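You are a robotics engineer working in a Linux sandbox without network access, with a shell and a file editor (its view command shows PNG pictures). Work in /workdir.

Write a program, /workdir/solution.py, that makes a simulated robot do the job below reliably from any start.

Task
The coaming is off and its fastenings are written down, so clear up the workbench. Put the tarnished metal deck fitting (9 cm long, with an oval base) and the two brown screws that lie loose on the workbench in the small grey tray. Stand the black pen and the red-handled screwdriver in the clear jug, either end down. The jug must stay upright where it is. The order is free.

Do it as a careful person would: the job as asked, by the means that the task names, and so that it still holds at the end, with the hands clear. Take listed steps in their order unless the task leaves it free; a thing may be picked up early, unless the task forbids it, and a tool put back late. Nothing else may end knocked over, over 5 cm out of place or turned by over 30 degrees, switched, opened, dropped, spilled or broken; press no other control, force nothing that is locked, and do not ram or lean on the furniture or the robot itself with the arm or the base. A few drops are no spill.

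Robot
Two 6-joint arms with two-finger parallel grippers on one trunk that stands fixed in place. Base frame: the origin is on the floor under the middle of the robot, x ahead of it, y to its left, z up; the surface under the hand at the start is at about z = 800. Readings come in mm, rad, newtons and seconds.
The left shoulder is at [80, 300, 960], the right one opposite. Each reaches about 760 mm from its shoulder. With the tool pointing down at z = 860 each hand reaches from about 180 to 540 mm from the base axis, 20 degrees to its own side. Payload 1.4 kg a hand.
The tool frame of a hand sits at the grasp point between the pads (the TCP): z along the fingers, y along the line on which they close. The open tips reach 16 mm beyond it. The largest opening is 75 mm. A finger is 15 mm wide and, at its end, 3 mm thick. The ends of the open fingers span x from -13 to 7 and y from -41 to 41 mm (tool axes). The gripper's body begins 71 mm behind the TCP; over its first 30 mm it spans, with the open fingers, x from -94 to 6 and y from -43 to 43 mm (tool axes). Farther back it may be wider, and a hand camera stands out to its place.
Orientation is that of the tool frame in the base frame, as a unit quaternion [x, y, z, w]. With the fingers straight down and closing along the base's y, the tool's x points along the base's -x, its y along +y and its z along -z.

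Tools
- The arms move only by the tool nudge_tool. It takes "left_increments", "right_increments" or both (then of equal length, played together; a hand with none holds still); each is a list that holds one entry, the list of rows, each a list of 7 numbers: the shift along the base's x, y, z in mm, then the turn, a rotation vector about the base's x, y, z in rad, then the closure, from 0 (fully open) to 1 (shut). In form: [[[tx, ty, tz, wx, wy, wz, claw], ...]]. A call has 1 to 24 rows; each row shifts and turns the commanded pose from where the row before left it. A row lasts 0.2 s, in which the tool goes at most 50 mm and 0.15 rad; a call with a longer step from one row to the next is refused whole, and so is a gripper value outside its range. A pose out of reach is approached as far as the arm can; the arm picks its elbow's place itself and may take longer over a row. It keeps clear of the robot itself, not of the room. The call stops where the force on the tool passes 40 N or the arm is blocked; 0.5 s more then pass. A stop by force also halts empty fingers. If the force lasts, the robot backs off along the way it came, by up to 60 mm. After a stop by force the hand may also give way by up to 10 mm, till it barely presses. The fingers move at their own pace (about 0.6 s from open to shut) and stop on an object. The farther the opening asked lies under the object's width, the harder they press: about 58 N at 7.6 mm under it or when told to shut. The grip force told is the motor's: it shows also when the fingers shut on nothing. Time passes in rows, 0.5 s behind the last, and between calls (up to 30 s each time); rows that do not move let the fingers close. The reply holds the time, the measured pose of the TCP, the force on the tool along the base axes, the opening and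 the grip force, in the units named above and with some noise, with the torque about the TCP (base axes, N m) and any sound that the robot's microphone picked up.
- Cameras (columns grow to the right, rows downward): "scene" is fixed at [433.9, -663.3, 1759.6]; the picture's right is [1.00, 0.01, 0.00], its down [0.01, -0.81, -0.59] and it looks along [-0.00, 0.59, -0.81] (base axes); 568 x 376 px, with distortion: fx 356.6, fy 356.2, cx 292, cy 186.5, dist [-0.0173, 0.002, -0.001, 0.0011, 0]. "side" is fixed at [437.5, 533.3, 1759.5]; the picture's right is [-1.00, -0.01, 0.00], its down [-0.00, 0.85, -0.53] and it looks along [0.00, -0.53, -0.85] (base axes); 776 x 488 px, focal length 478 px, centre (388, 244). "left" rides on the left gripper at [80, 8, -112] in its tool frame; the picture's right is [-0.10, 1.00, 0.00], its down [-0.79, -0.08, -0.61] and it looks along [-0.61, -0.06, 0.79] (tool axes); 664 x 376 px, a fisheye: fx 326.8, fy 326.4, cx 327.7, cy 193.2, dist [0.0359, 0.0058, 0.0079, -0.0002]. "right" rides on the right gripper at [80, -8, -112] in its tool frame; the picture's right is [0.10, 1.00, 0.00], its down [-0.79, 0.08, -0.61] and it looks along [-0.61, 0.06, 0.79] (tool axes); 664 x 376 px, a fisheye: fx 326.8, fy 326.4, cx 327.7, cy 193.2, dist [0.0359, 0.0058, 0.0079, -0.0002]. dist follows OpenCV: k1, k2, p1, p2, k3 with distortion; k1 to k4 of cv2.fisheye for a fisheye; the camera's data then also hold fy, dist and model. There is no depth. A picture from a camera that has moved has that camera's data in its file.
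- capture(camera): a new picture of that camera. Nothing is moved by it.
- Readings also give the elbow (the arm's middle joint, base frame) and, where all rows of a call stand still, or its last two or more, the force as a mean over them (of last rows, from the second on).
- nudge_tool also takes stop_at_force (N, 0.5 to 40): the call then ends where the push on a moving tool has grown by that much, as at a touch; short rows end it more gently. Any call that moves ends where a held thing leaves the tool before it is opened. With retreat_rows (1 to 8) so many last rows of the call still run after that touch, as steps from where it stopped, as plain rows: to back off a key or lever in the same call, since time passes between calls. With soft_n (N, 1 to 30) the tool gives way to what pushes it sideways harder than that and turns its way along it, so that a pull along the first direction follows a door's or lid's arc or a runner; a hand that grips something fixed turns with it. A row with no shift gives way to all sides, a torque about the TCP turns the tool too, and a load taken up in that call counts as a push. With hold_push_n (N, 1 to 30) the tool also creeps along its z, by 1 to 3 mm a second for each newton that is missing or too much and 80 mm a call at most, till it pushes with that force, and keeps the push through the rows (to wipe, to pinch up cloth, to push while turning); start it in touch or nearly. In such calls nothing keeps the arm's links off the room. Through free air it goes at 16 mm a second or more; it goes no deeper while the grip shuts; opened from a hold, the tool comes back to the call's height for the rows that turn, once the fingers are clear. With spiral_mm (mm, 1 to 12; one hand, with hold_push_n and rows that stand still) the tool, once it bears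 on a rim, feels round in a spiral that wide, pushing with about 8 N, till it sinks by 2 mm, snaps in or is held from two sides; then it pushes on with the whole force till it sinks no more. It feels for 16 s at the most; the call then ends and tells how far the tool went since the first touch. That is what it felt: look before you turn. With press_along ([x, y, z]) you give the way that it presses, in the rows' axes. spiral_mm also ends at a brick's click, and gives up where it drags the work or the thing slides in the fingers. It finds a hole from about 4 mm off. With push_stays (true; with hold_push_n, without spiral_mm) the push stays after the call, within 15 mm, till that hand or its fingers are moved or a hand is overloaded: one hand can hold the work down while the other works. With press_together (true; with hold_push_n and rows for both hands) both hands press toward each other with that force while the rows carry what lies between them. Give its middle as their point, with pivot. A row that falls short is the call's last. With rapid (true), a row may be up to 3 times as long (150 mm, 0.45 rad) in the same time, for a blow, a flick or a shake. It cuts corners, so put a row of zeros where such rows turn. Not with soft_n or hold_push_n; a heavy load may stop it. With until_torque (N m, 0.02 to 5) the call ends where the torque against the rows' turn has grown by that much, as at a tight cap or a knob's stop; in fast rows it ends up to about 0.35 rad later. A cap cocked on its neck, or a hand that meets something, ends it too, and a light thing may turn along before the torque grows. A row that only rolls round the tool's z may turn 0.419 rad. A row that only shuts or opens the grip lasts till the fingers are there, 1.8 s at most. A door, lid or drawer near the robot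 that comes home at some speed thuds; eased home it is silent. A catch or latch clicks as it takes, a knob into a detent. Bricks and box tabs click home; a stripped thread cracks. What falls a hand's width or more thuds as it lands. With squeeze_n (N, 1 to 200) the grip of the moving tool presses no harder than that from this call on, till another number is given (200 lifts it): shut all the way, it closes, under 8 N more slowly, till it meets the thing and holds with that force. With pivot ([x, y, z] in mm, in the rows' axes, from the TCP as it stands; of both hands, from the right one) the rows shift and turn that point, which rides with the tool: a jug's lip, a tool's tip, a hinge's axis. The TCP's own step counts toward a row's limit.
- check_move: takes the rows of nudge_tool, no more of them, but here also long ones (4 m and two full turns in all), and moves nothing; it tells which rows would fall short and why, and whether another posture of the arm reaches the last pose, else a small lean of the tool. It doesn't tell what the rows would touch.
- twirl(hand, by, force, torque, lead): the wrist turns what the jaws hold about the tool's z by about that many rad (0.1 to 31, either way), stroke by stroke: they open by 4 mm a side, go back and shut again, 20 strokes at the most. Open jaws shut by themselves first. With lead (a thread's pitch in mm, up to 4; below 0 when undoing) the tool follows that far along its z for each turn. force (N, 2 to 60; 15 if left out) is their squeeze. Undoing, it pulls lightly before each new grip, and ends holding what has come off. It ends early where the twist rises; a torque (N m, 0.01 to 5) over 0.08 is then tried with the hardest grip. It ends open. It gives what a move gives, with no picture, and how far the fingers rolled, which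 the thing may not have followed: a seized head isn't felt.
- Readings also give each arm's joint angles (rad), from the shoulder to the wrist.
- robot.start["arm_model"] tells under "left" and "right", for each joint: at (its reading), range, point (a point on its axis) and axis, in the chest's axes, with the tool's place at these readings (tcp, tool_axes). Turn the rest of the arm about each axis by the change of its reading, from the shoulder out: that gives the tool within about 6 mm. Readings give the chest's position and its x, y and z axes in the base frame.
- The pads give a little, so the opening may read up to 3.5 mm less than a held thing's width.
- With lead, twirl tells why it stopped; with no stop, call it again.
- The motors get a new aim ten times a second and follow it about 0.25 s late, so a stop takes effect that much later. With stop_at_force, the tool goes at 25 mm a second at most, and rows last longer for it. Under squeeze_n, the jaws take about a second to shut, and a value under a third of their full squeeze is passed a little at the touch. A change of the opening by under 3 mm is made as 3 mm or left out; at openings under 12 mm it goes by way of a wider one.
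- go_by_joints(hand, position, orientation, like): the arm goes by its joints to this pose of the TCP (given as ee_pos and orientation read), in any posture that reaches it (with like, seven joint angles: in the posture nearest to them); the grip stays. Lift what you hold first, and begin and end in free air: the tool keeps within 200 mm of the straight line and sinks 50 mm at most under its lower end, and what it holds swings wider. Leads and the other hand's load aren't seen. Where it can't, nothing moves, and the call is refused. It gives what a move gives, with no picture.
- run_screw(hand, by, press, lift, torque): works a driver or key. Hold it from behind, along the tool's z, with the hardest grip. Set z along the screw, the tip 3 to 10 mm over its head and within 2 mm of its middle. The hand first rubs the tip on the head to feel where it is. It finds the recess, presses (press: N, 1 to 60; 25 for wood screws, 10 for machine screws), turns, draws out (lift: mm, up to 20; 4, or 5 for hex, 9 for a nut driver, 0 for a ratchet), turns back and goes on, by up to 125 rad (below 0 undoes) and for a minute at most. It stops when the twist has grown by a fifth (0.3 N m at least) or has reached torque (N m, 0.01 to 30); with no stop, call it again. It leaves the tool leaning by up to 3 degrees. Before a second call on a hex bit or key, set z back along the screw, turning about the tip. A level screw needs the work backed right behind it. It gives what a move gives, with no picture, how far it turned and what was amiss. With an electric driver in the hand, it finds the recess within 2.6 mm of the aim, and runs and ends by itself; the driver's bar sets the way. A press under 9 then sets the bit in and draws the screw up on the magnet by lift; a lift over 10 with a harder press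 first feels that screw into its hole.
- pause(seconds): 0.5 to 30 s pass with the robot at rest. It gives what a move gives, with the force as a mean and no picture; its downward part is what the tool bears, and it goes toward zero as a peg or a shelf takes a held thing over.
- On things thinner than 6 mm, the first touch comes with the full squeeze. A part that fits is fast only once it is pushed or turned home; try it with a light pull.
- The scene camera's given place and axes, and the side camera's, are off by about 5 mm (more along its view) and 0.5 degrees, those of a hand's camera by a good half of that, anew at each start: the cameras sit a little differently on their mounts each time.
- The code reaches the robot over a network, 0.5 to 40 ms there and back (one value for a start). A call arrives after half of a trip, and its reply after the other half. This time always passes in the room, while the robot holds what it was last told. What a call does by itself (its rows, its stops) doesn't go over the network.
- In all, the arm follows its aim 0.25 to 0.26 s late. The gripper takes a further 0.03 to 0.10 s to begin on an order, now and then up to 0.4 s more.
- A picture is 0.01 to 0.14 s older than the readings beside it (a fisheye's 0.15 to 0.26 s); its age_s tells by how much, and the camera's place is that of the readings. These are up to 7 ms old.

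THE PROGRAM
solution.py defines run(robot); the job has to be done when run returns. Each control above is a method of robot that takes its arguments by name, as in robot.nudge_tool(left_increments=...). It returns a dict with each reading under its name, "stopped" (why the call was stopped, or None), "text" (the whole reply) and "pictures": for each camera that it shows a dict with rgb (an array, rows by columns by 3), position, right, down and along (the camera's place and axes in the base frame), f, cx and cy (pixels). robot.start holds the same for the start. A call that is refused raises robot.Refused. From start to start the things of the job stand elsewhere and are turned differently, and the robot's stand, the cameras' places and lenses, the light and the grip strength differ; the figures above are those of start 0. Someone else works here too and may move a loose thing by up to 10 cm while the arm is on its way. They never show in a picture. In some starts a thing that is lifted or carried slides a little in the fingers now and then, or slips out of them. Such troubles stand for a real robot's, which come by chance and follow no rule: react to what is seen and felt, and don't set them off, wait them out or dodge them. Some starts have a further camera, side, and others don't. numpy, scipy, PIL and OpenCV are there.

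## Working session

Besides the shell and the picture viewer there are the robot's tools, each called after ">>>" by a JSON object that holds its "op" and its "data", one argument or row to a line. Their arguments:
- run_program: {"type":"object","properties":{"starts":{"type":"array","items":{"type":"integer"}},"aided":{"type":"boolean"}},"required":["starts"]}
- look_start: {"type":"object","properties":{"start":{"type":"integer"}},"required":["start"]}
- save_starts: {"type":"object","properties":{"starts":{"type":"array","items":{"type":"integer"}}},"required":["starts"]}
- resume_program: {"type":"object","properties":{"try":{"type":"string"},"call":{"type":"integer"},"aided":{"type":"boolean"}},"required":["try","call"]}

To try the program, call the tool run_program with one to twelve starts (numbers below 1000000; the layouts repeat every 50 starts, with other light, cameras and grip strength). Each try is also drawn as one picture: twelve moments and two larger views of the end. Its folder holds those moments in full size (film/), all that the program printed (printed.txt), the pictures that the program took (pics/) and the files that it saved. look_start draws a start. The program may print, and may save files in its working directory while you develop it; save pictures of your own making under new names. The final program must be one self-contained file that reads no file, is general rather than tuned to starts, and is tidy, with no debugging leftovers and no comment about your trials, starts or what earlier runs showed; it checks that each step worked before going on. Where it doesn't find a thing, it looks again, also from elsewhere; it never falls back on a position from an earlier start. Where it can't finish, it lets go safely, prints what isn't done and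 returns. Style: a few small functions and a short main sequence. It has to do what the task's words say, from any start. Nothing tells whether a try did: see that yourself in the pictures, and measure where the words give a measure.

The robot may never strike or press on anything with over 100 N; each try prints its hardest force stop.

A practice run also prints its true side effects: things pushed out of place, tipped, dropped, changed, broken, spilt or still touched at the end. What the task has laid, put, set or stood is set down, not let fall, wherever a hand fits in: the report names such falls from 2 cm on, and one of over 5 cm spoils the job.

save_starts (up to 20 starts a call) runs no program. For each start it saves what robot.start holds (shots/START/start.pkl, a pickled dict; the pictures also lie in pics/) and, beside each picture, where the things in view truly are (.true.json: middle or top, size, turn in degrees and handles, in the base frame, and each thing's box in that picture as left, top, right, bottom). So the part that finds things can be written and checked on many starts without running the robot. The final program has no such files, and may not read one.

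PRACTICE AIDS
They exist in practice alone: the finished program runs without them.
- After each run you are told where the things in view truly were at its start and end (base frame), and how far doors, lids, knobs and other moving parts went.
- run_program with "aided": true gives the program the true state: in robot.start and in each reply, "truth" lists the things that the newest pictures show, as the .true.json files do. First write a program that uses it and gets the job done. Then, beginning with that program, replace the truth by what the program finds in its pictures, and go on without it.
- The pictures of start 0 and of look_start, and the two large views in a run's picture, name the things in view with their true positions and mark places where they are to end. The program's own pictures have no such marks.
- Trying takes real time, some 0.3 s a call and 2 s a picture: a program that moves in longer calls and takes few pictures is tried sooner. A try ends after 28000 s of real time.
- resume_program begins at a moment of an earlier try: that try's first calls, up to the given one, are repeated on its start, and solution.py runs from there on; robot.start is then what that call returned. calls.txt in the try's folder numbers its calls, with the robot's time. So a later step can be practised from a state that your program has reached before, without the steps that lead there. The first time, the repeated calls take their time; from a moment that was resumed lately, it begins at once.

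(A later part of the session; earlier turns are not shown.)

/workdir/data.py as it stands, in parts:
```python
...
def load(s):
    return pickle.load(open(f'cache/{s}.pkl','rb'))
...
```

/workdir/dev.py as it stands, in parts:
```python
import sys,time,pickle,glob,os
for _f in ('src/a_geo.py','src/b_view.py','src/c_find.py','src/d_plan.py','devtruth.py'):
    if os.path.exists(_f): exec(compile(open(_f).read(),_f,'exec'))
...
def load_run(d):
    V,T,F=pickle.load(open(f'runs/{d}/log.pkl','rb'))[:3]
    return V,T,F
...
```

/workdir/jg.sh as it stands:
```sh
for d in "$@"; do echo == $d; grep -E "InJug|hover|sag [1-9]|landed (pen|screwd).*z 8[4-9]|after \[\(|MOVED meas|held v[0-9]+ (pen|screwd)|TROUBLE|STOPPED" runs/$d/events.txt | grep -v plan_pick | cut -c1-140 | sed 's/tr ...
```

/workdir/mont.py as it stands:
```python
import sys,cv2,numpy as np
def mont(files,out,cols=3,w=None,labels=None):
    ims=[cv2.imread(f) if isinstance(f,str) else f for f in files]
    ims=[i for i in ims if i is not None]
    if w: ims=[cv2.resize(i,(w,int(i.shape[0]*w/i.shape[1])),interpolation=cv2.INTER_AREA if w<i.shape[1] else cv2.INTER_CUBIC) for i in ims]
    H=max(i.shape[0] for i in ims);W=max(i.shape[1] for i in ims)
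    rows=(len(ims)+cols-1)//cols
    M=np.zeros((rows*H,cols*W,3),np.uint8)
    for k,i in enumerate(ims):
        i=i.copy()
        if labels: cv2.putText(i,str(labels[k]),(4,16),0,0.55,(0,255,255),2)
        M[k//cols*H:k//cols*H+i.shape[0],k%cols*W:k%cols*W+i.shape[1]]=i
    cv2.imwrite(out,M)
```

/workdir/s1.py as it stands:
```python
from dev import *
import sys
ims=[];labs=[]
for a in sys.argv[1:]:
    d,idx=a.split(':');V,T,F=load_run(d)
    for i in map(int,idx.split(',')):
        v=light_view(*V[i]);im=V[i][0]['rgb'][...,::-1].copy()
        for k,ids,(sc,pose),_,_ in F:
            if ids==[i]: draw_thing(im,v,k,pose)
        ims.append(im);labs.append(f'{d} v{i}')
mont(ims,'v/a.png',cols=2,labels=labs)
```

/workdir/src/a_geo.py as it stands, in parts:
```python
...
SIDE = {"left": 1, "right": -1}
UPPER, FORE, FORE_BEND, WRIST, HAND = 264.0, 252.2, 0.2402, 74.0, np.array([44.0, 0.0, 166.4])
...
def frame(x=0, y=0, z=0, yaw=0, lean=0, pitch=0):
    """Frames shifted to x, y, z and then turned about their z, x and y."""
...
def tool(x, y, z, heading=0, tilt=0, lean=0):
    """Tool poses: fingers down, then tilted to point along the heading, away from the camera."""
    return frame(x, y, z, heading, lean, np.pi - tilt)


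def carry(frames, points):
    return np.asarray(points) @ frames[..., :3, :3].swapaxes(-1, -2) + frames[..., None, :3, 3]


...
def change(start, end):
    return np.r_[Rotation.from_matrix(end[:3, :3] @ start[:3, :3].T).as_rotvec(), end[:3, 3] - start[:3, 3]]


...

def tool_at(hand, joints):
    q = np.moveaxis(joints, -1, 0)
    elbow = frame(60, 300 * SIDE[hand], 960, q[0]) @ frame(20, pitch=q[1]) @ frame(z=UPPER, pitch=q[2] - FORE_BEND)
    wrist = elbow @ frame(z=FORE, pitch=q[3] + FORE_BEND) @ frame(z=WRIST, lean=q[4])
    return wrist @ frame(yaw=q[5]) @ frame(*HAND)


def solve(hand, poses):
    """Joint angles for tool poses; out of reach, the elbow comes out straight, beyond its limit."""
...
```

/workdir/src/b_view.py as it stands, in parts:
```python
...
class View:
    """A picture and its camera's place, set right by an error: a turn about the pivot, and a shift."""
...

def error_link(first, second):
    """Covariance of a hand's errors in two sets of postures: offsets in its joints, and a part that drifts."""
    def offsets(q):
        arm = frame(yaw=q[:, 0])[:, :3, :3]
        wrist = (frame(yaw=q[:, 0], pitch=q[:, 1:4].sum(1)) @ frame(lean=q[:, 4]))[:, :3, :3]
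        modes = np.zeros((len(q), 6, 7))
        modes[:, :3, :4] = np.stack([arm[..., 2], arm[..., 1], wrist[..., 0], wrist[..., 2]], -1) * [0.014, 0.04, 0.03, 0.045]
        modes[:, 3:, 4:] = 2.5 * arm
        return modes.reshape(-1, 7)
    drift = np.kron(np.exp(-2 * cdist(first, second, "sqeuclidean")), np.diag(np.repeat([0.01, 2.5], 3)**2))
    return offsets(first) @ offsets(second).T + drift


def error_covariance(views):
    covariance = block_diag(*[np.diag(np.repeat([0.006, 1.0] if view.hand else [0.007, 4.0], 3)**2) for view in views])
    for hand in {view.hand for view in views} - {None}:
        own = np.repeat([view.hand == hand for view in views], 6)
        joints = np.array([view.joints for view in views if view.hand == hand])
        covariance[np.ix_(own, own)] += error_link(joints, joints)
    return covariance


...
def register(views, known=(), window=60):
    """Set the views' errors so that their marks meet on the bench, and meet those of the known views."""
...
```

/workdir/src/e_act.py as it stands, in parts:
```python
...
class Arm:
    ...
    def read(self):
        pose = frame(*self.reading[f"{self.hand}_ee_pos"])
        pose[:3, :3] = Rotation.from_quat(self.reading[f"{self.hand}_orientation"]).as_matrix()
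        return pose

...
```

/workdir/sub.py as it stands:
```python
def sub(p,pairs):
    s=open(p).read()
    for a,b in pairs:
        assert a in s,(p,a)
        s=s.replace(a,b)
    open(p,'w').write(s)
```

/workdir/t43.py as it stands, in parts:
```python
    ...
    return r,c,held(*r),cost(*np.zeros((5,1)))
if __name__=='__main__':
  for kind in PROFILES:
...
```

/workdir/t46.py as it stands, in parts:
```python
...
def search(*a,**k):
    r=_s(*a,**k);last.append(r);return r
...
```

```bash
cd /workdir; python3 ev.py 022_start25 022_start28 | cut -c1-130; sh jg.sh 022_start{24,25,26,27,28,29,1,2} | grep -v -E "held|TROUBLE" | cut -c8-100
```

```text
== 022_start25
 149.3    MOVED screw tray [403. 247. 816.] by 4
 184.9 plan_put InTray (401,236,822|h80 t11 l1) 8.3 clear 10
 195.3   touch high 2.8 miss [5.5 0.4] [ 0.1 -1.1 -0.1] Fz 3.5 w 29.8
 235.5   held v21 pen w 9.9 true centre in planned frame [-85.   5.   4.]
 235.5 TROUBLE plan_put there is no room for the pen
 235.5 TROUBLE plan_put there is no room for the pen
 235.5 TROUBLE plan_put there is no room for the pen
 248.9 TEXT heard: thud
 250.6    MOVED measuring jug [501.  -3. 872.] by 7
 327.4 plan_put InJug (511,-14,930|h-16 t59 l1) 7.8 clear 10
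 340.9   touch high -0.3 miss [ 6.4 -2.9] [-0.9 -1.6 -0.2] Fz 3.4 w 25.1
 436.4   route free 14 (14,70)
 463.5 find pen v38 1.59 (281,-86|105) off(-5,4,1) z806 reg 0.4deg 1.5mm
 542.5 end cpu 164
== 022_start28
 114.2 find screw v16 0.26 (432,79|158) off(2,0,8) z805 reg 0.3deg 2.3mm
 122.3 find screw v18 0.36 (432,79|155) off(2,0,5) z805 reg 0.2deg 0.6mm
 143.5 plan_put InTray (487,210,820|h-66 t17 l18) 6.6 clear 17
 153.2   touch high -2.6 miss [ 7.1 -2.2] [-0.3 -1.7  0. ] Fz 5.2 w 3.6
 156.3    MOVED screw tray [459. 189. 816.] by 9
 182.5   LAG [-10.   5. -45.] [1. 4. 1.]
 188.6   held v21 fitting w 0.0 true centre in planned frame [ -84.  -25. -142.]
 193.2 TROUBLE put the fitting has slipped out
 271.4 plan_put InJug (476,-101,930|h25 t41 l0) 0.5 clear 16
 284.8   touch high -16.2 miss [ 2.4 -1.2] [-0.3 -0.4 -0.5] Fz 4.0 w 12.6
 429.5   LAG [ -7.   3. -34.] [ 2.  3. -0.]
 449.0    MOVED screw tray [460. 181. 816.] by 8
 487.9 find tray v41 0.51 (461,180|20) off(1,-1,0) z816 
 487.9 end cpu 168
start24
plan_put InJug (591,-43,928|h35 t55 l-0) 0.5 clear 15
plan_put InJug (590,-38,928|h38 t55 l-0) 0.5 clear 15
  hover est-plan -2 true foot over rim 52.0 true-est [-3. -2.  5.]
  landed pen true-est [-2. -4.  4.] z 869.0 tilt 80
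  after [('ck pen', 71, 866.0)]
plan_put InJug (601,-58,928|h-8 t62 l0) 12.4 clear 8
plan_put InJug (594,-58,928|h-10 t62 l0) 13.0 clear 8
  hover est-plan -7 true foot over rim 36.0 true-est [-4. -3. -5.]
  landed screwdriver true-est [-3. -3. -6.] z 870.0 tilt 82
  after [('driver', 76, 868.0), ('ck pen', 72, 865.0)]
start25
plan_put InJug (497,13,929|h39 t54 l0) 0.4 clear 16
  sag 56 score -0.3
   MOVED measuring jug [501.  -3. 872.] by 7
plan_put InJug (493,-19,930|h-65 t60 l-0) 7.5 clear 10
plan_put InJug (511,-14,930|h-16 t59 l1) 7.8 clear 10
  hover est-plan -4 true foot over rim 44.0 true-est [-3. -0. -1.]
  landed screwdriver true-est [-0.  2. -1.] z 870.0 tilt 84
  after [('driver', 82, 870.0)]
  after [('driver', 82, 870.0)]
plan_put InJug (490,18,929|h80 t56 l0) 2.1 clear 15
plan_put InJug (491,20,929|h77 t56 l0) 1.6 clear 15
  hover est-plan 1 true foot over rim 46.0 true-est [ 1. -1. -4.]
  landed pen true-est [ 3. -6. -5.] z 869.0 tilt 79
  after [('driver', 82, 870.0), ('ck pen', 72, 867.0)]
start26
plan_put InJug (559,-74,928|h18 t54 l-0) 0.4 clear 16
plan_put InJug (556,-68,928|h30 t54 l-0) 0.4 clear 16
  hover est-plan -1 true foot over rim 37.0 true-est [  8.   0. -11.]
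  landed pen true-est [  9.  -7. -13.] z 869.0 tilt 79
  after [('ck pen', 76, 868.0)]
plan_put InJug (560,-88,932|h-21 t62 l-0) 11.1 clear 10
plan_put InJug (564,-91,932|h-20 t61 l-0) 9.7 clear 10
  hover est-plan -5 true foot over rim 21.0 true-est [ 10.  -6. -22.]
  landed screwdriver true-est [  9.  -9. -21.] z 870.0 tilt 84
  after [('driver', 126, 857.0), ('ck pen', 60, 846.0)]
start27
plan_put InJug (549,-6,927|h-17 t54 l0) 0.4 clear 16
  sag 2 score -0.5
plan_put InJug (550,-8,927|h-22 t52 l-0) 0.4 clear 16
  hover est-plan -4 true foot over rim 42.0 true-est [-2. -1. -4.]
  landed pen true-est [-1. -0. -3.] z 869.0 tilt 77
  after [('ck pen', 72, 867.0)]
plan_put InJug (539,24,932|h69 t62 l0) 9.0 clear 10
plan_put InJug (541,23,932|h67 t61 l1) 8.9 clear 10
  hover est-plan -5 true foot over rim 47.0 true-est [-4.  4.  3.]
  landed screwdriver true-est [-3. -1.  3.] z 870.0 tilt 84
  after [('driver', 81, 870.0), ('ck pen', 71, 867.0)]
start28
plan_put InJug (468,-91,928|h57 t53 l0) 0.4 clear 16
  sag 12 score -0.7
plan_put InJug (476,-101,930|h25 t41 l0) 0.5 clear 16
  hover est-plan 12 true foot over rim 74.0 true-est [-16.  -2.   9.]
  landed pen true-est [-15.  -1.  10.] z 864.0 tilt 66
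  after [('ck pen', 44, 851.0)]
plan_put InJug (465,-84,929|h70 t63 l0) 11.7 clear 8
plan_put InJug (463,-86,929|h74 t62 l0) 12.2 clear 8
  hover est-plan -5 true foot over rim 43.0 true-est [-7. -1. -1.]
  landed screwdriver true-est [-8. -2.  1.] z 869.0 tilt 80
  after [('driver', 77, 869.0), ('ck pen', 44, 851.0)]
  after [('driver', 77, 869.0), ('ck pen', 44, 851.0)]
start29
plan_put InJug (673,-173,928|h5 t57 l-0) 0.6 clear 15
plan_put InJug (673,-173,928|h4 t57 l-0) 0.6 clear 15
  hover est-plan -5 true foot over rim 36.0 true-est [ 1. -0. -8.]
  landed pen true-est [ 1. -4. -7.] z 869.0 tilt 79
  after [('ck pen', 78, 867.0)]
  after [('ck pen', 78, 867.0)]
plan_put InJug (671,-160,931|h35 t59 l-0) 13.2 clear 10
plan_put InJug (674,-173,931|h5 t59 l-1) 13.3 clear 10
  hover est-plan -8 true foot over rim 33.0 true-est [ 3. -0. -9.]
   MOVED measuring jug [ 650. -165.  872.] by 4
  landed screwdriver true-est [  2.  -3. -10.] z 870.0 tilt 86
  after [('driver', 87, 870.0), ('ck pen', 94, 868.0)]
start1
   MOVED measuring jug [ 494. -104.  872.] by 4
plan_put InJug (508,-99,926|h4 t63 l0) 3.5 clear 10
plan_put InJug (509,-104,926|h-1 t63 l-0) 3.4 clear 10
  hover est-plan -7 true foot over rim 48.0 true-est [-6.  3.  7.]
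  landed pen true-est [-6.  2.  8.] z 868.0 tilt 80
  after [('ck pen', 77, 866.0)]
  after [('ck pen', 77, 866.0)]
plan_put InJug (491,-80,930|h69 t59 l-0) 10.1 clear 10
plan_put InJug (485,-77,930|h74 t60 l-0) 9.1 clear 10
  hover est-plan -5 true foot over rim 42.0 true-est [-2. 11. -3.]
  landed screwdriver true-est [-2. 10. -2.] z 870.0 tilt 92
   MOVED measuring jug [ 490. -101.  872.] by 5
  after [('driver', 114, 854.0), ('ck pen', 68, 863.0)]
start2
plan_put InJug (551,-133,929|h56 t55 l-0) 0.4 clear 16
plan_put InJug (557,-135,929|h42 t55 l-0) 0.4 clear 16
  hover est-plan -3 true foot over rim 48.0 true-est [-2. -1.  1.]
  landed pen true-est [-2. -3.  2.] z 869.0 tilt 79
  after [('ck pen', 73, 868.0)]
plan_put InJug (561,-164,931|h-35 t60 l0) 10.3 clear 10
plan_put InJug (563,-164,931|h-33 t60 l0) 9.9 clear 10
  hover est-plan -1 true foot over rim 37.0 true-est [  2.  -0. -12.]
  landed screwdriver true-est [  2.  -2. -12.] z 870.0 tilt 88
  after [('driver', 83, 870.0), ('ck pen', 73, 868.0)]
```

```bash
cd /workdir; awk '$1>198 && $1<262' runs/022_start25/events.txt | cut -c1-150; echo; awk '$1>160 && $1<200' runs/022_start28/events.txt | cut -c1-150;  awk '$1>240 && $1<272' runs/022_start28/events.txt | cut -c1-150; export OMP_NUM_THREADS=1 OPENBLAS_NUM_THREADS=1; python3 s1.py 022_start25:20,21 022_start28:21,$(grep -oP "held v\K\d+(?= pen)" runs/022_start28/events.txt | head -1)
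```

```text
 198.8   rose w 44.0 z 895
 198.8    MOVED old bronze screw [428. 273. 808.] by 4
 198.8    MOVED fairlead [408. 248. 826.] by 6
 198.8   after []
 198.8 plan_pick pen right (338,-347,817|h-102 t-22 l1) open 51 InJug [9219.2, 2.4, 20.9, 16.3]
 210.5 find pen v20 1.54 (351,-293|74) off(-3,0,-1) z806 reg 0.3deg 4.9mm
 210.5 plan_pick pen right (336,-348,817|h-106 t-23 l0) open 52 InJug [2.5, 16.3]
 220.8   touch high -0.4 miss [-1.2  0.9] [ 0.1  0.1 -0.5] Fz 5.9 w 52.1
 222.1   grip 24 -> w 24.2 f 0
 223.6   resink z 816.0
 224.9   grip 0 -> w 9.9 f 57
 226.6   rose w 9.9 z 890
 226.6 plan_put InJug (497,13,929|h39 t54 l0) 0.4 clear 16
 235.5    MOVED black pen [385.  42. 982.] by 380
 235.5   held v21 pen w 9.9 true centre in planned frame [-85.   5.   4.]
 235.5 find jug v21 0.84 (481,4|-11) off(2,4,-0) z872 reg 0.7deg 1.1mm
 235.5   sag 56 score -0.3
 235.5 TROUBLE plan_put there is no room for the pen
 235.5 TROUBLE plan_put there is no room for the pen
 235.5 TROUBLE plan_put there is no room for the pen
 248.9 TEXT heard: thud
 248.9   grip 24 -> w 23.9 f 0
 250.6   rose w 23.9 z 969
 250.6    MOVED measuring jug [501.  -3. 872.] by 7
 250.6    MOVED black pen [378.  56. 806.] by 177
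 250.6   after []
 250.6 plan_pick screwdriver right (425,-168,817|h104 t12 l-0) open 61 OnBench [3247.7, 1620.5, 17.8, 16.5]
 260.0 find screwdriver v22 1.17 (428,-176|-74) off(-3,5,0) z813 reg 0.3deg 6.2mm
 260.0 plan_pick screwdriver right (429,-178,817|h106 t7 l0) open 63 OnBench [1482.9, 16.3]

 162.5 find fitting v20 1.25 (648,209|149) off(-4,-1,-1) z820 reg 0.3deg 1.4mm
 162.5 plan_pick fitting left (632,216,817|h-21 t31 l1) open 69 InTray [10.9, 15.6]
 175.6   touch high -3.5 miss [0.7 0. ] [-0.3 -0.3 -0.3] Fz 5.2 w 69.7
 176.9   grip 47 -> w 46.8 f 0
 178.5   resink z 813.0
 179.8   grip 0 -> w 30.2 f 60
 182.5   LAG [-10.   5. -45.] [1. 4. 1.]
 182.5   rose w 30.2 z 852
 182.5 plan_put InTray (443,184,825|h15 t26 l1) 8.0 clear 10
 186.0 STOPPED stopped in row 10 (left hand): the held thing left the tool; the commanded pose is now the measured one
 188.6    MOVED fairlead [511.  73. 815.] by 197
 188.6   held v21 fitting w 0.0 true centre in planned frame [ -84.  -25. -142.]
 188.6 find tray v21 0.96 (460,189|17) off(1,0,-2) z816 reg 0.4deg 0.5mm
 188.6 plan_put InTray (435,182,824|h17 t27 l0) 7.0 clear 9
 193.2 TROUBLE put the fitting has slipped out
 193.2 plan_pick pen right (629,-145,818|h71 t30 l-17) open 47 OnBench [5145.3, 24.0]
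 240.3   rose w 23.8 z 883
 240.3   after []
 240.3 plan_pick pen right (412,-501,817|h-119 t-22 l1) open 52 InJug [2.5, 30.2]
 246.5 find pen v23 1.33 (441,-447|64) off(-0,6,-1) z806 reg 1.1deg 3.9mm
 246.5 plan_pick pen right (416,-498,817|h-115 t-24 l2) open 51 InJug [2.5, 30.2]
 256.0   touch high 3.6 miss [ 2.3 -1.1] [-0.  -0.1  0.2] Fz 5.0 w 51.0
 257.4   grip 24 -> w 24.1 f 0
 258.9   resink z 820.2
 260.2   grip 0 -> w 12.6 f 60
 262.0   rose w 12.6 z 884
 262.0 plan_put InJug (468,-91,928|h57 t53 l0) 0.4 clear 16
 271.4    MOVED black pen [ 300. -129.  936.] by 359
 271.4   held v24 pen w 12.6 true centre in planned frame [ 3. -3. -1.]
 271.4 find jug v24 0.76 (456,-110|-11) off(1,1,0) z872 reg 0.1deg 1.6mm
 271.4   sag 12 score -0.7
 271.4 plan_put InJug (476,-101,930|h25 t41 l0) 0.5 clear 16
```

View /workdir/v/a.png

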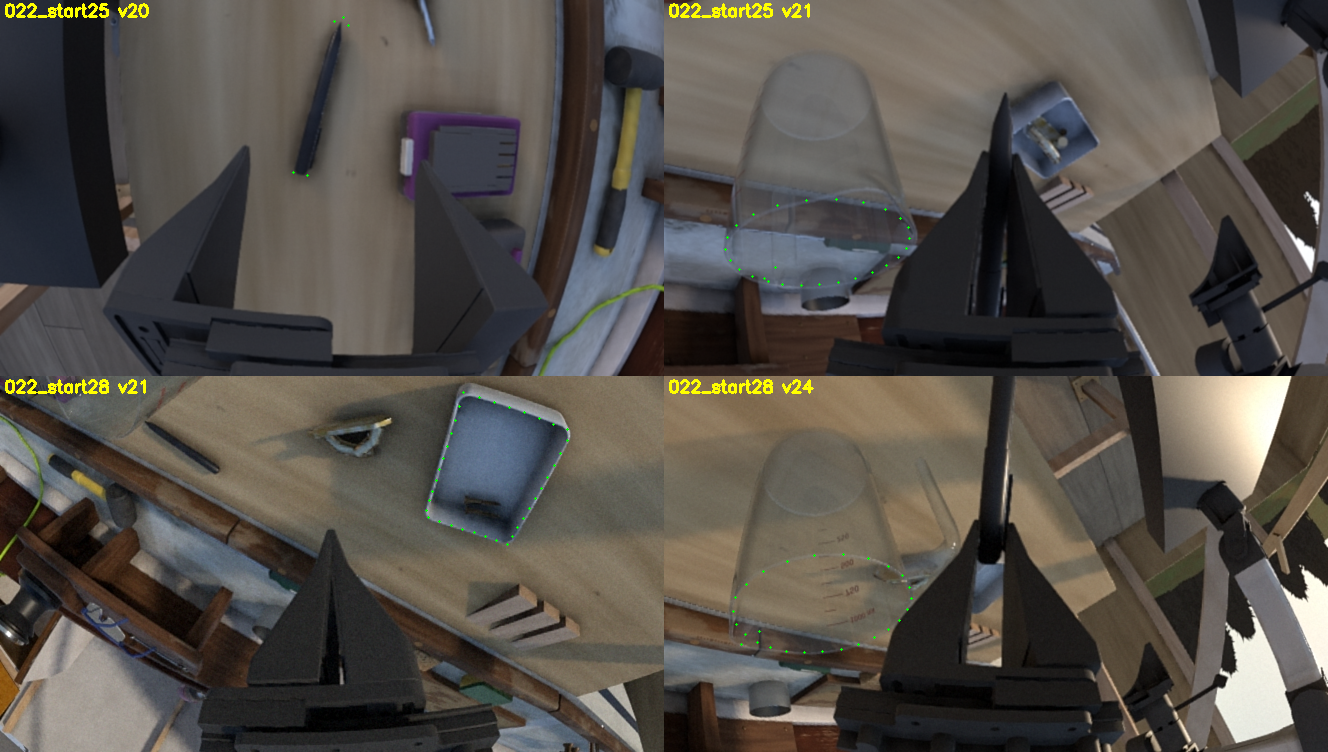

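```bash
cd /workdir; export OMP_NUM_THREADS=1 OPENBLAS_NUM_THREADS=1; python3 t40.py; cat > t50.py <<'E'
exec(open("dev.py").read())
import re
rows=[]
for d in sorted(glob.glob('runs/0[12]*_start*/log.pkl')):
    d=d.split('/')[1]
    if int(d[:3]) not in (15,21,22): continue
    V,T,F=load_run(d);last=None
    for l in open(f'runs/{d}/events.txt'):
        m=re.search(r'held v(\d+) (pen|screwdriver)',l)
        if m: last=int(m.group(1)),m.group(2)
        m=re.search(r'plan_put InJug \((\S+?),(\S+?),(\S+?)\|h(\S+) t(\S+) l(\S+)\)',l)
        if m: P=tool(*map(float,m.groups()[:3]),*np.radians([float(x) for x in m.groups()[3:]]));h=np.radians(float(m.group(4)))
        m=re.search(r'landed (pen|screwdriver) true-est \[(.*)\] z 8[6-9]',l)
        if m:
            e=np.array(m.group(2).split(),float);hand=V[last[0]][1];q=solve(hand,P);E=V[last[0]][4];A=frame(yaw=V[last[0]][2][0])[:3,:3];B=frame(yaw=q[0])[:3,:3]
            rows.append((*np.degrees(A.T@E[:3]),*(A.T@E[3:]),*(B.T@e),np.degrees(h-q[0]),q[2]-FORE_BEND,m.group(1)=='pen'))
            print(d,hand[0],m.group(1)[:3],'rot',np.degrees(A.T@E[:3]).round(1),'shift',(A.T@E[3:]).round(),'res',(B.T@e).round(),'hd %.0f bend %.2f'%rows[-1][9:11])
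R=np.array(rows);np.save('cache2/land.npy',R);print(np.corrcoef(R.T)[6:9])
E
python3 t50.py
```

```text
70 {('pen', '[132.0, 14.0, 11.0]'), ('screwdriver', '[133.0, 26.0, 26.0]')}
015_start11 r pen rot [-1.7 -0.2  1.3] shift [ 3. -1. -2.] res [-3.  1. -1.] hd 8 bend 0.89
015_start11 l scr rot [-1.8 -4.   0.8] shift [ 3. -2.  0.] res [-13.   1.  12.] hd -22 bend 1.08
015_start15 r pen rot [ 0.2 -1.8  1.3] shift [ 0. -1.  1.] res [-3. -3.  2.] hd 12 bend 1.63
015_start15 r scr rot [ 0.9 -0.1  1.3] shift [-0. -0.  0.] res [-2.  1. -4.] hd -58 bend 1.24
015_start16 r pen rot [-1.3  1.  -0.1] shift [-1. -0. -2.] res [ 2. -3. -5.] hd 30 bend 1.32
015_start16 r scr rot [-1.4  0.8  0.1] shift [ 0. -1. -1.] res [-3. -1. -7.] hd -54 bend 1.21
015_start17 r pen rot [-1.3  6.2 -1.2] shift [-3. -3. -6.] res [  7.  -8. -14.] hd 11 bend 1.24
015_start17 r scr rot [-1.1  5.1 -0.9] shift [-3. -7. -6.] res [  3.  -7. -12.] hd -57 bend 1.00
015_start20 l pen rot [2.2 3.8 2.6] shift [-3.  5. -6.] res [  5.   0. -10.] hd -5 bend 0.88
015_start20 l scr rot [1.5 4.2 3.4] shift [-1.  4. -8.] res [  3.  -3. -15.] hd 15 bend 0.90
015_start21 r pen rot [2.3 2.  0.8] shift [-3. -4. -3.] res [ 0. -8. -8.] hd 1 bend 1.00
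015_start21 r scr rot [3.  2.1 0.9] shift [-2. -0. -5.] res [-1. -9. -9.] hd 14 bend 1.07
021_start16 r pen rot [-1.6  1.  -0.1] shift [-1. -1. -5.] res [20. -8.  1.] hd -25 bend 1.33
021_start16 r scr rot [-1.7  1.4  0.1] shift [-0. -2. -2.] res [ 2. -2. -7.] hd -40 bend 1.13
021_start17 r pen rot [-0.9  5.9 -0.7] shift [-3. -3. -5.] res [  7.  -6. -11.] hd -12 bend 1.19
021_start17 r scr rot [-1.   5.9 -0.2] shift [-3. -3. -4.] res [  9.  -5. -19.] hd 56 bend 1.02
021_start68 r pen rot [ 0.6  1.5 -1.2] shift [-5. -1. -2.] res [ 1. -2. -8.] hd -9 bend 1.54
021_start68 r scr rot [ 0.1  1.6 -1.4] shift [-5. -2. -0.] res [-0. -3. -5.] hd 57 bend 1.21
021_start69 r pen rot [-0.6 -0.9  0.2] shift [2. 1. 1.] res [-2.  1.  3.] hd 45 bend 1.74
021_start69 r scr rot [-0.7 -1.   0.2] shift [2. 1. 0.] res [-2.  3. -4.] hd -51 bend 1.71
021_start72 r pen rot [-2.7  4.2  1.6] shift [-8.  1. -4.] res [  8.  -4. -12.] hd -9 bend 1.58
021_start72 r scr rot [-2.   2.8  2.2] shift [-5. -2. -4.] res [  8. -10. -13.] hd -60 bend 1.22
021_start73 r pen rot [-3.9 -1.5  3.3] shift [0. 2. 4.] res [-1.  3.  4.] hd 17 bend 1.39
021_start73 r scr rot [-2.4 -0.2  4.1] shift [1. 1. 1.] res [-8. 10.  2.] hd -51 bend 1.21
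022_start1 r pen rot [-0.4 -3.  -1.1] shift [3. 4. 2.] res [-4.  5.  8.] hd -33 bend 1.82
022_start1 r scr rot [-1.1 -2.4 -1. ] shift [ 4.  3. -0.] res [ 1. 10. -2.] hd 59 bend 1.56
022_start2 r pen rot [0.5 0.4 0.1] shift [ 1. -0. -1.] res [-3. -3.  2.] hd 30 bend 1.51
022_start2 r scr rot [0.4 0.4 0.2] shift [ 0. -1. -2.] res [  1.  -3. -12.] hd -60 bend 1.32
022_start24 r pen rot [ 2.1 -1.5 -0.5] shift [-1.  2. -2.] res [-3. -3.  4.] hd 14 bend 1.19
022_start24 r scr rot [ 2.2 -1.4 -0.7] shift [ 0.  2. -3.] res [-4. -1. -6.] hd -43 bend 1.19
022_start25 l scr rot [ 0.4 -0.6 -0.3] shift [ 0.  0. -1.] res [-1.  2. -1.] hd 24 bend 1.48
022_start25 r pen rot [ 0.4  3.7 -2.7] shift [-4. -3. -2.] res [-0. -7. -5.] hd 50 bend 1.28
022_start26 r pen rot [ 1.3  6.2 -3.3] shift [-7. -6. -8.] res [  5. -10. -13.] hd 6 bend 1.44
022_start26 r scr rot [ 1.4  3.8 -3.5] shift [-5. -5. -4.] res [  3. -12. -21.] hd -53 bend 1.29
022_start27 l pen rot [0.8 1.5 0.5] shift [-0.  4. -2.] res [-1. -1. -3.] hd 12 bend 1.20
022_start27 r scr rot [ 1.5 -4.1  3.8] shift [ 2.  3. -1.] res [-3.  0.  3.] hd 41 bend 1.21
022_start28 r pen rot [-1.4 -1.7 -2.3] shift [ 1.  1. -2.] res [-14.   6.  10.] hd -1 bend 1.57
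022_start28 r scr rot [ 0.3 -2.4 -2.7] shift [-1.  3.  0.] res [-8.  0.  1.] hd 60 bend 1.71
022_start29 r pen rot [ 3.   2.1 -2.7] shift [-1. -2. -1.] res [ 0. -4. -7.] hd -9 bend 1.02
022_start29 r scr rot [ 2.9  2.2 -2.7] shift [-1. -2. -1.] res [  1.  -3. -10.] hd -9 bend 1.06
[[-0.07  0.68 -0.01 -0.56 -0.3  -0.59  1.   -0.59 -0.63 -0.06 -0.2   0.16]
 [-0.28 -0.68  0.31  0.71  0.66  0.64 -0.59  1.    0.64  0.09  0.31 -0.1 ]
 [-0.22 -0.84  0.17  0.69  0.45  0.7  -0.63  0.64  1.    0.18  0.4   0.22]]
```

```bash
cd /workdir; export OMP_NUM_THREADS=1 OPENBLAS_NUM_THREADS=1; cat > t51.py <<'E'
exec(open("dev.py").read())
import re
L=[];runs={}
for d in sorted(glob.glob('runs/0[12]*_start*/log.pkl')):
    d=d.split('/')[1]
    if int(d[:3]) not in (15,21,22): continue
    V,T,F=load_run(d);last=None;runs[d]=[(v[1],v[2],v[4],t[2] and t[2][0]) for v,t in zip(V,T)]
    for l in open(f'runs/{d}/events.txt'):
        m=re.search(r'held v(\d+) (pen|screwdriver) w \S+ true centre in planned frame \[(.*)\]',l)
        if m: last=int(m.group(1)),m.group(2)
        m=re.search(r'plan_put InJug \((\S+?),(\S+?),(\S+?)\|h(\S+) t(\S+) l(\S+)\)',l)
        if m: P=tool(*map(float,m.groups()[:3]),*np.radians([float(x) for x in m.groups()[3:]]))
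        m=re.search(r'landed (pen|screwdriver) true-est \[(.*)\] z 8[6-9]',l)
        if m and (d,m.group(1)) not in (('021_start16','pen'),('022_start28','pen'),('015_start11','screwdriver')):
            L.append((d,last[0],last[1],P,np.array(m.group(2).split(),float),T[last[0]][2][1]))
pickle.dump((L,runs),open('cache2/land.pk','wb'))
E
python3 t51.py; cat > t52.py <<'E'
exec(open("dev.py").read())
L,runs=pickle.load(open('cache2/land.pk','rb'))
# all views: regress shift on rot x lever
def levers(h,q):
    T=tool_at(h,q);tcp=T[:3,3];wc=carry(T,[-HAND])[0];sh=np.array([60,300*SIDE[h],960.])
    return tcp-wc,wc-sh
X=[];Y=[];G=[]
for d,V in runs.items():
  for h in SIDE:
    W=[v for v in V[2:] if v[0]==h]
    x=[np.stack([np.cross(v[2][:3],l) for l in levers(h,v[1])],1) for v in W];y=[v[2][3:] for v in W]
    X+=list(x-np.mean(x,0));Y+=list(y-np.mean(y,0));G.append((np.mean(x,0),np.mean(y,0)))
X=np.concatenate(X);Y=np.concatenate(Y);k=np.linalg.lstsq(X,Y,rcond=None)[0];print('within',k,Y.std(),(Y-X@k).std())
X=np.concatenate([g[0] for g in G]);Y=np.concatenate([g[1] for g in G]);k=np.linalg.lstsq(X,Y,rcond=None)[0];print('between',k,Y.std(),(Y-X@k).std())
X=[];Y=[]
for d,i,kind,P,e,g in L:
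    h,q,E,_=runs[d][i];ql=solve(h,P)
    X.append(np.stack([np.cross(E[:3],a-b) for a,b in zip(levers(h,ql),levers(h,q))]+[np.array([0,0,1.]),np.array([0,0,1.])*(kind!='pen'),np.cross(E[:3],[0,0,-60]),E[3:]],1));Y.append(e)
X=np.array(X);Y=np.array(Y)
for cols in ([2,3],[0,2,3],[0,1,2,3],[0,1,2,3,4],[0,2,3,5],[0,1,2,3,4,5]):
    k=np.linalg.lstsq(X[...,cols].reshape(-1,len(cols)),Y.ravel(),rcond=None)[0];r=Y-X[...,cols]@k;print(cols,k,r.mean(0),r.std(0))
E
python3 t52.py
```

```text
within [0.76 0.01] 2.0651605697458546 1.1035450219080716
between [0.23 0.06] 1.5284107529472937 1.2016742424781561
[2, 3] [-4.11 -3.31] [ 1.32 -1.92  0.  ] [5.38 3.57 6.59]
[0, 2, 3] [ 0.9  -2.08 -4.83] [ 0.72 -2.34  0.  ] [4.51 3.82 4.29]
[0, 1, 2, 3] [ 0.89 -0.24 -2.33 -4.85] [ 0.36 -2.43 -0.  ] [4.16 3.94 4.31]
[0, 1, 2, 3, 4] [ 0.8   0.03 -2.29 -4.64 -0.52] [ 0.3  -2.43  0.  ] [3.88 3.99 4.45]
[0, 2, 3, 5] [ 0.84 -1.15 -4.66  0.53] [ 1.02 -1.79  0.  ] [5.03 3.46 3.34]
[0, 1, 2, 3, 4, 5] [ 0.53 -0.02 -0.94 -4.11 -1.19  0.98] [ 0.18 -1.58  0.  ] [4.23 3.17 3.16]
```

```bash
cd /workdir; export OMP_NUM_THREADS=1 OPENBLAS_NUM_THREADS=1; cat > t53.py <<'E'
exec(open("dev.py").read())
L,runs=pickle.load(open('cache2/land.pk','rb'))
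def feats(h,q,eps):
    T=tool_at(h,q);R=T[:3,:3];A=frame(yaw=q[0])[:3,:3];p=q[1:4].sum()
    wr=A@np.array([np.sin(p),0,np.cos(p)])*74;wc=carry(T,[-HAND])[0];sh=np.array([60,300*SIDE[h],960.])
    lv={'hx':R[:,0]*44,'hz':R[:,2]*166.4,'wr':wr,'arm':wc-wr-sh,'az':np.array([0,0,240.]),'ax':A[:,0]*240,'bx':np.array([240.,0,0])}
    e=A.T@eps;out={}
    for n,l in lv.items():
        out[n]=np.cross(eps,l)
        for i,a in enumerate('xyz'): out[n+'_'+a]=np.cross(A[:,i]*e[i],l)
    out['azb']=np.cross(e,lv['az'])
    return out
G=[]
for d,V in runs.items():
  for h in SIDE:
    W=[v for v in V[2:] if v[0]==h]
    G.append(([feats(h,v[1],v[2][:3]) for v in W],np.array([v[2][3:] for v in W]),W,h))
def fit(cols):
    XS=[];YS=[]
    for F,Y,W,h in G:
        X=np.array([np.stack([f[c] for c in cols],1) for f in F]);lam=.75
        XS.append((X-lam*X.mean(0)).reshape(-1,len(cols)));YS.append((Y-lam*Y.mean(0)).ravel())
    X=np.concatenate(XS);Y=np.concatenate(YS);k=np.linalg.lstsq(X,Y,rcond=None)[0]
    res=[]
    for d,i,kind,P,e,g in L:
        h,q,E,_=runs[d][i];ql=solve(h,P);f0=feats(h,q,E[:3]);eps=frame(yaw=ql[0]-q[0])[:3,:3]@E[:3];f1=feats(h,ql,eps)
        res.append(e-sum(kk*(f1[c]-f0[c]) for kk,c in zip(k,cols))+[0,0,4*(kind!='pen')])
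    print(dict(zip(cols,k.round(2).tolist())),'%.2f'%Y.std(),(Y-X@k).reshape(-1,3).std(0),'land',np.mean(res,0),np.std(res,0))
fit(['az']);fit(['hz','az']);fit(['hx','hz','az']);fit(['hx','hz','wr','az']);fit(['hx','hz','wr','az','azb','arm','ax','bx'])
fit([a+'_'+b for a in ('hx','hz','wr','az','arm') for b in 'xyz' if a+b!='azz'])
E
python3 t53.py
```

```text
{'az': -0.38} 2.10 [1.46 1.8  1.61] land [ 1.37 -2.   -3.76] [5.48 3.64 6.59]
{'hz': 0.76, 'az': 0.08} 2.10 [1.47 1.5  1.06] land [ 0.69 -2.34 -3.08] [4.11 3.74 5.03]
{'hx': 0.47, 'hz': 0.75, 'az': 0.08} 2.10 [1.35 1.49 1.02] land [ 0.8  -2.33 -2.9 ] [4.42 3.66 4.72]
{'hx': 0.47, 'hz': 0.56, 'wr': 0.69, 'az': 0.17} 2.10 [1.31 1.49 1.  ] land [ 0.66 -2.3  -2.63] [4.19 3.72 4.23]
{'hx': 0.58, 'hz': 0.4, 'wr': 0.73, 'az': -0.06, 'azb': 0.34, 'arm': -0.0, 'ax': 0.04, 'bx': 0.04} 2.10 [1.16 1.25 1.01] land [ 0.84 -2.26 -2.71] [4.49 3.57 4.37]
{'hx_x': 0.37, 'hx_y': 0.45, 'hx_z': 0.61, 'hz_x': 0.62, 'hz_y': 0.91, 'hz_z': 0.63, 'wr_x': 3.45, 'wr_y': -0.16, 'wr_z': -0.45, 'az_x': 1.23, 'az_y': 0.06, 'arm_x': -0.02, 'arm_y': 0.02, 'arm_z': 0.04} 2.10 [1.39 1.28 0.99] land [ 0.92 -2.11 -2.76] [4.52 4.25 4.52]
```

```bash
cd /workdir; export OMP_NUM_THREADS=1 OPENBLAS_NUM_THREADS=1; cat > t54.py <<'E'
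exec(open("dev.py").read())
from scipy.optimize import minimize
L,runs=pickle.load(open('cache2/land.pk','rb'))
def jac(h,q):
    T=tool_at(h,q)
    return np.stack([change(T,tool_at(h,q+1e-5*e))/1e-5 for e in np.eye(6)],1)
G={}
for d,V in runs.items():
  for h in SIDE:
    W=[(i,v) for i,v in enumerate(V) if v[0]==h and i>1]
    G[d,h]=(np.array([v[1] for i,v in W]),np.array([jac(h,v[1]) for i,v in W]),np.array([v[2] for i,v in W]),[i for i,v in W],jac(h,V[list(SIDE).index(h)][1]))
NOM={h:jac(h,solve(h,tool(380,300*SIDE[h],900))) for h in SIDE}
def link(p,h,J0,qa,Ja,qb,Jb):
    def modes(q,J):
        M=J.copy();M[:,3:]=p['k']*(J[:,3:]-p['ks']*J0[3:]-p['kn']*NOM[h][3:])
        M=M*[p['s1'],p['s2'],p['s3'],p['s4'],p['s5'],p['s6']]
        A=frame(yaw=q[:,0])[:,:3,:3];Z=np.zeros((len(q),3,3))
        O=np.concatenate([J[:,:3,[0,3,4,5]]*[p['o1'],p['o4'],p['o5'],p['o6']],np.zeros((len(q),3,4))],1)
        return np.concatenate([M,O,np.concatenate([Z,p['ca']*A],1),np.concatenate([Z,Z+p['cb']*np.eye(3)],1)],2).reshape(6*len(q),-1)
    return modes(qa,Ja)@modes(qb,Jb).T+np.kron(np.exp(-2*cdist(qa,qb,'sqeuclidean')),np.diag(np.repeat([p['dr'],p['ds']],3)**2))
def noise(p,n): return np.diag(np.tile(np.repeat([p['nr'],p['ns']],3),n)**2)
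def nll(p):
    t=0
    for (d,h),(q,J,E,_,J0) in G.items():
        C=link(p,h,J0,q,J,q,J)+noise(p,len(q));c=np.linalg.cholesky(C);z=np.linalg.solve(c,E.ravel());t+=z@z/2+np.log(np.diag(c)).sum()
    return t
def land(p):
    res=[]
    for d,i,kind,P,e,g in L:
        h=runs[d][i][0];q,J,E,idx,J0=G[d,h];m=np.array(idx)<=i;q,J,E=q[m],J[m],E[m];ql=solve(h,P)[None]
        new=link(p,h,J0,ql,jac(h,ql[0])[None],q,J)@np.linalg.solve(link(p,h,J0,q,J,q,J)+noise(p,len(q)),E.ravel())
        old=error_link(ql,q)@np.linalg.solve(error_link(q,q)+noise(dict(nr=.006,ns=1),len(q)),E.ravel())
        c=(P@np.linalg.inv(g))[:3,3]-P[:3,3];dl=new-old
        res.append(e-dl[3:]-np.cross(dl[:3],c)+[0,0,4*(kind!='pen')])
    return np.mean(res,0),np.std(res,0)
base=dict(k=0,ks=0,kn=0,s1=0,s2=0,s3=0,s4=0,s5=0,s6=0,o1=0,o4=0,o5=0,o6=0,ca=0,cb=0,dr=.01,ds=2,nr=.004,ns=.7)
def opt(fixed={},**free):
    free=dict(dr=.008,ds=1.5,nr=.003,ns=.5,**free);x0=np.array(list(free.values()))
    f=lambda x:dict(base,**fixed,**dict(zip(free,x*x0)))
    r=minimize(lambda x:nll(f(x)),np.ones(len(x0)),method='L-BFGS-B',options=dict(maxiter=25));p=f(r.x)
    print('%.0f'%r.fun,{k:round(float(p[k]),3) for k in free},*land(p),flush=True)
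if __name__=='__main__':
  opt(o1=.014,o4=.04,o5=.03,o6=.045,ca=2.5)
  S=dict(s1=.01,s2=.01,s3=.01,s4=.04,s5=.03,s6=.04)
  opt(**S,k=.7,ks=.5,kn=.5,cb=2,ca=1)
E
timeout 570 python3 t54.py
```

```text
-8721 {'dr': 0.004, 'ds': 1.793, 'nr': 0.001, 'ns': 0.348, 'o1': 0.01, 'o4': 0.047, 'o5': 0.026, 'o6': 0.036, 'ca': 1.809} [ 1.37 -1.85 -3.72] [5.45 3.49 6.56]
-9555 {'dr': 0.004, 'ds': 0.988, 'nr': 0.001, 'ns': 0.349, 's1': 0.009, 's2': 0.005, 's3': 0.006, 's4': 0.048, 's5': 0.027, 's6': 0.037, 'k': 0.634, 'ks': 0.38, 'kn': 0.399, 'cb': 0.61, 'ca': 0.718} [ 0.59 -1.35 -2.18] [3.33 2.6  3.  ]
```

```bash
cd /workdir; export OMP_NUM_THREADS=1 OPENBLAS_NUM_THREADS=1; nproc; cat > t55.py <<'E'
exec(open('t54.py').read().split("if __name__")[0])
S=dict(s1=.01,s4=.045,s5=.03,s6=.04)
n=int(sys.argv[1])
if n==0: opt(**S,k=.7,kn=.8,cb=1,ca=1)
if n==1: opt(**S,k=.7,ks=.8,cb=1,ca=1)
if n==2: opt(dict(k=1),**S,s2=.01,s3=.01,kn=.8,cb=1,ca=1)
if n==3: opt(**S,s2=.005,s3=.005,k=.7,kn=.8,cb=1)
E
for i in 0 1 2 3; do (timeout 560 python3 t55.py $i | sed "s/^/$i: /") & done; wait
```

```text
1
1: -9546 {'dr': 0.004, 'ds': 1.01, 'nr': 0.001, 'ns': 0.347, 's1': 0.009, 's4': 0.047, 's5': 0.026, 's6': 0.036, 'k': 0.641, 'ks': 0.778, 'cb': 0.667, 'ca': 0.743} [ 0.46 -1.34 -2.23] [3.43 2.59 2.98]
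0: -9547 {'dr': 0.004, 'ds': 1.009, 'nr': 0.001, 'ns': 0.347, 's1': 0.009, 's4': 0.047, 's5': 0.026, 's6': 0.036, 'k': 0.641, 'kn': 0.778, 'cb': 0.658, 'ca': 0.749} [ 0.47 -1.34 -2.23] [3.43 2.59 2.98]
2: -9255 {'dr': 0.004, 'ds': 1.184, 'nr': 0.001, 'ns': 0.346, 's1': 0.008, 's4': 0.044, 's5': 0.025, 's6': 0.036, 's2': 0.004, 's3': 0.004, 'kn': 0.643, 'cb': 0.198, 'ca': 1.572} [ 0.44 -1.21 -1.33] [2.9  2.52 2.26]
3: -9549 {'dr': 0.004, 'ds': 1.002, 'nr': -0.001, 'ns': 0.347, 's1': 0.008, 's4': 0.049, 's5': 0.026, 's6': 0.036, 's2': 0.005, 's3': 0.005, 'k': 0.641, 'kn': 0.765, 'cb': 0.878} [ 0.53 -1.43 -2.18] [3.31 2.63 2.98]
```

```bash
cd /workdir; export OMP_NUM_THREADS=1 OPENBLAS_NUM_THREADS=1; cp -r src cache2/src_022; python3 - <<'E'
from sub import sub
sub('src/a_geo.py',[('''def tool_at(hand, joints):
    q = np.moveaxis(joints, -1, 0)
    elbow = frame(60, 300 * SIDE[hand], 960, q[0]) @ frame(20, pitch=q[1]) @ frame(z=UPPER, pitch=q[2] - FORE_BEND)
    wrist = elbow @ frame(z=FORE, pitch=q[3] + FORE_BEND) @ frame(z=WRIST, lean=q[4])
    return wrist @ frame(yaw=q[5]) @ frame(*HAND)
''','''def links(hand, joints):
    """The frames at the shoulder, at the wrist's two bends and at the tool."""
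    q = np.moveaxis(joints, -1, 0)
    shoulder = frame(60, 300 * SIDE[hand], 960, q[0])
    elbow = shoulder @ frame(20, pitch=q[1]) @ frame(z=UPPER, pitch=q[2] - FORE_BEND)
    wrist = elbow @ frame(z=FORE, pitch=q[3] + FORE_BEND)
    palm = wrist @ frame(z=WRIST, lean=q[4])
    return shoulder, wrist, palm, palm @ frame(yaw=q[5]) @ frame(*HAND)


def tool_at(hand, joints):
    return links(hand, joints)[-1]
''')])
s=open('src/b_view.py').read()
i,j=s.index('def error_link'),s.index('def error_covariance')
s=s[:i]+'''def joint_effects(joints):
    """How the tool turns and shifts with the shoulder's first joint and the wrist's three."""
    shoulder, wrist, palm, tip = links("left", joints)
    axes = np.stack([shoulder[:, :3, 2], wrist[:, :3, 1], palm[:, :3, 0], palm[:, :3, 2]], -1)
    levers = np.stack([(tip - link)[:, :3, 3] for link in (shoulder, wrist, palm, palm)], -1)
    return np.concatenate([axes, np.cross(axes, levers, axis=1)], 1)


CALIBRATED = joint_effects(solve("left", tool([380], 300, 900))) * np.repeat([0, 0.75], 3)[:, None]


def error_link(first, second):
    """Covariance of a hand's errors in two sets of postures.

    They come from offsets in the joints, whose shift is mostly calibrated away at rest, and from a part that drifts.
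    """
    def offsets(joints):
        return ((joint_effects(joints) - CALIBRATED) * [0.01, 0.045, 0.028, 0.04]).reshape(-1, 4)
    near = np.exp(-2 * cdist(first, second, "sqeuclidean"))
    drift = np.kron(near, np.diag(np.repeat([0.007, 1.5], 3)**2)) + np.kron(near**0, np.diag(np.repeat([0, 2], 3)**2))
    return offsets(first) @ offsets(second).T + drift


'''+s[j:]
open('src/b_view.py','w').write(s)
E
cat > t56.py <<'E'
# re-register stored runs with the current prior
exec(open("dev.py").read())
L,runs=pickle.load(open('cache2/land.pk','rb'));new={}
def guess(known,h,q):
    own=[v for v in known if v.hand==h]
    return error_link(q[None],np.array([v.joints for v in own]))@np.linalg.solve(error_covariance(own),np.ravel([v.error for v in own]))
for d in list(runs)[int(sys.argv[1]):int(sys.argv[2])]:
    V,T,F=load_run(d);surv=[f[1] for f in F if len(f[1])>1 and f[0]=='tray'];ids=surv[0]
    vs=[View(*V[i]) for i in ids];register(vs,[],60);E={i:v.error for i,v in zip(ids,vs)};known=list(vs);dg=[]
    for i in [f[1][0] for f in F if len(f[1])==1]:
        g=guess(known,*V[i][1:3]);v=View(*V[i][:4],g);register([v],known[:12]+known[12:][-6:],30);known.append(v);E[i]=v.error;dg.append(v.error-g)
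    dg=np.array(dg);print(d,np.degrees(np.sqrt((dg[:,:3]**2).sum(1).mean())).round(2),np.sqrt((dg[:,3:]**2).mean(0)),flush=True)
    pickle.dump(E,open(f'cache2/re_{d}.pk','wb'))
E
timeout 570 python3 t56.py 0 20
```

```text
015_start11 0.48 [0.95 1.14 0.98]
015_start15 0.38 [0.76 0.79 0.65]
015_start16 0.42 [0.89 0.72 0.72]
015_start17 0.38 [1.21 0.85 0.73]
015_start20 0.43 [0.65 0.95 0.69]
015_start21 0.44 [0.51 0.93 0.82]
021_start16 0.43 [0.76 0.85 0.73]
021_start17 0.43 [1.58 1.05 0.87]
021_start68 0.31 [0.5  0.79 0.51]
021_start69 0.34 [0.7  0.47 0.82]
021_start72 0.49 [1.15 1.15 1.04]
021_start73 0.42 [0.87 0.91 0.75]
022_start1 0.38 [0.62 1.12 0.95]
022_start2 0.38 [0.78 0.86 0.84]
022_start24 0.45 [0.8  1.1  0.86]
022_start25 0.34 [0.76 0.9  0.61]
022_start26 0.35 [0.97 1.19 0.84]
022_start27 0.53 [0.53 1.18 1.1 ]
022_start28 0.41 [0.76 0.78 0.81]
022_start29 0.42 [0.72 1.28 0.4 ]
```

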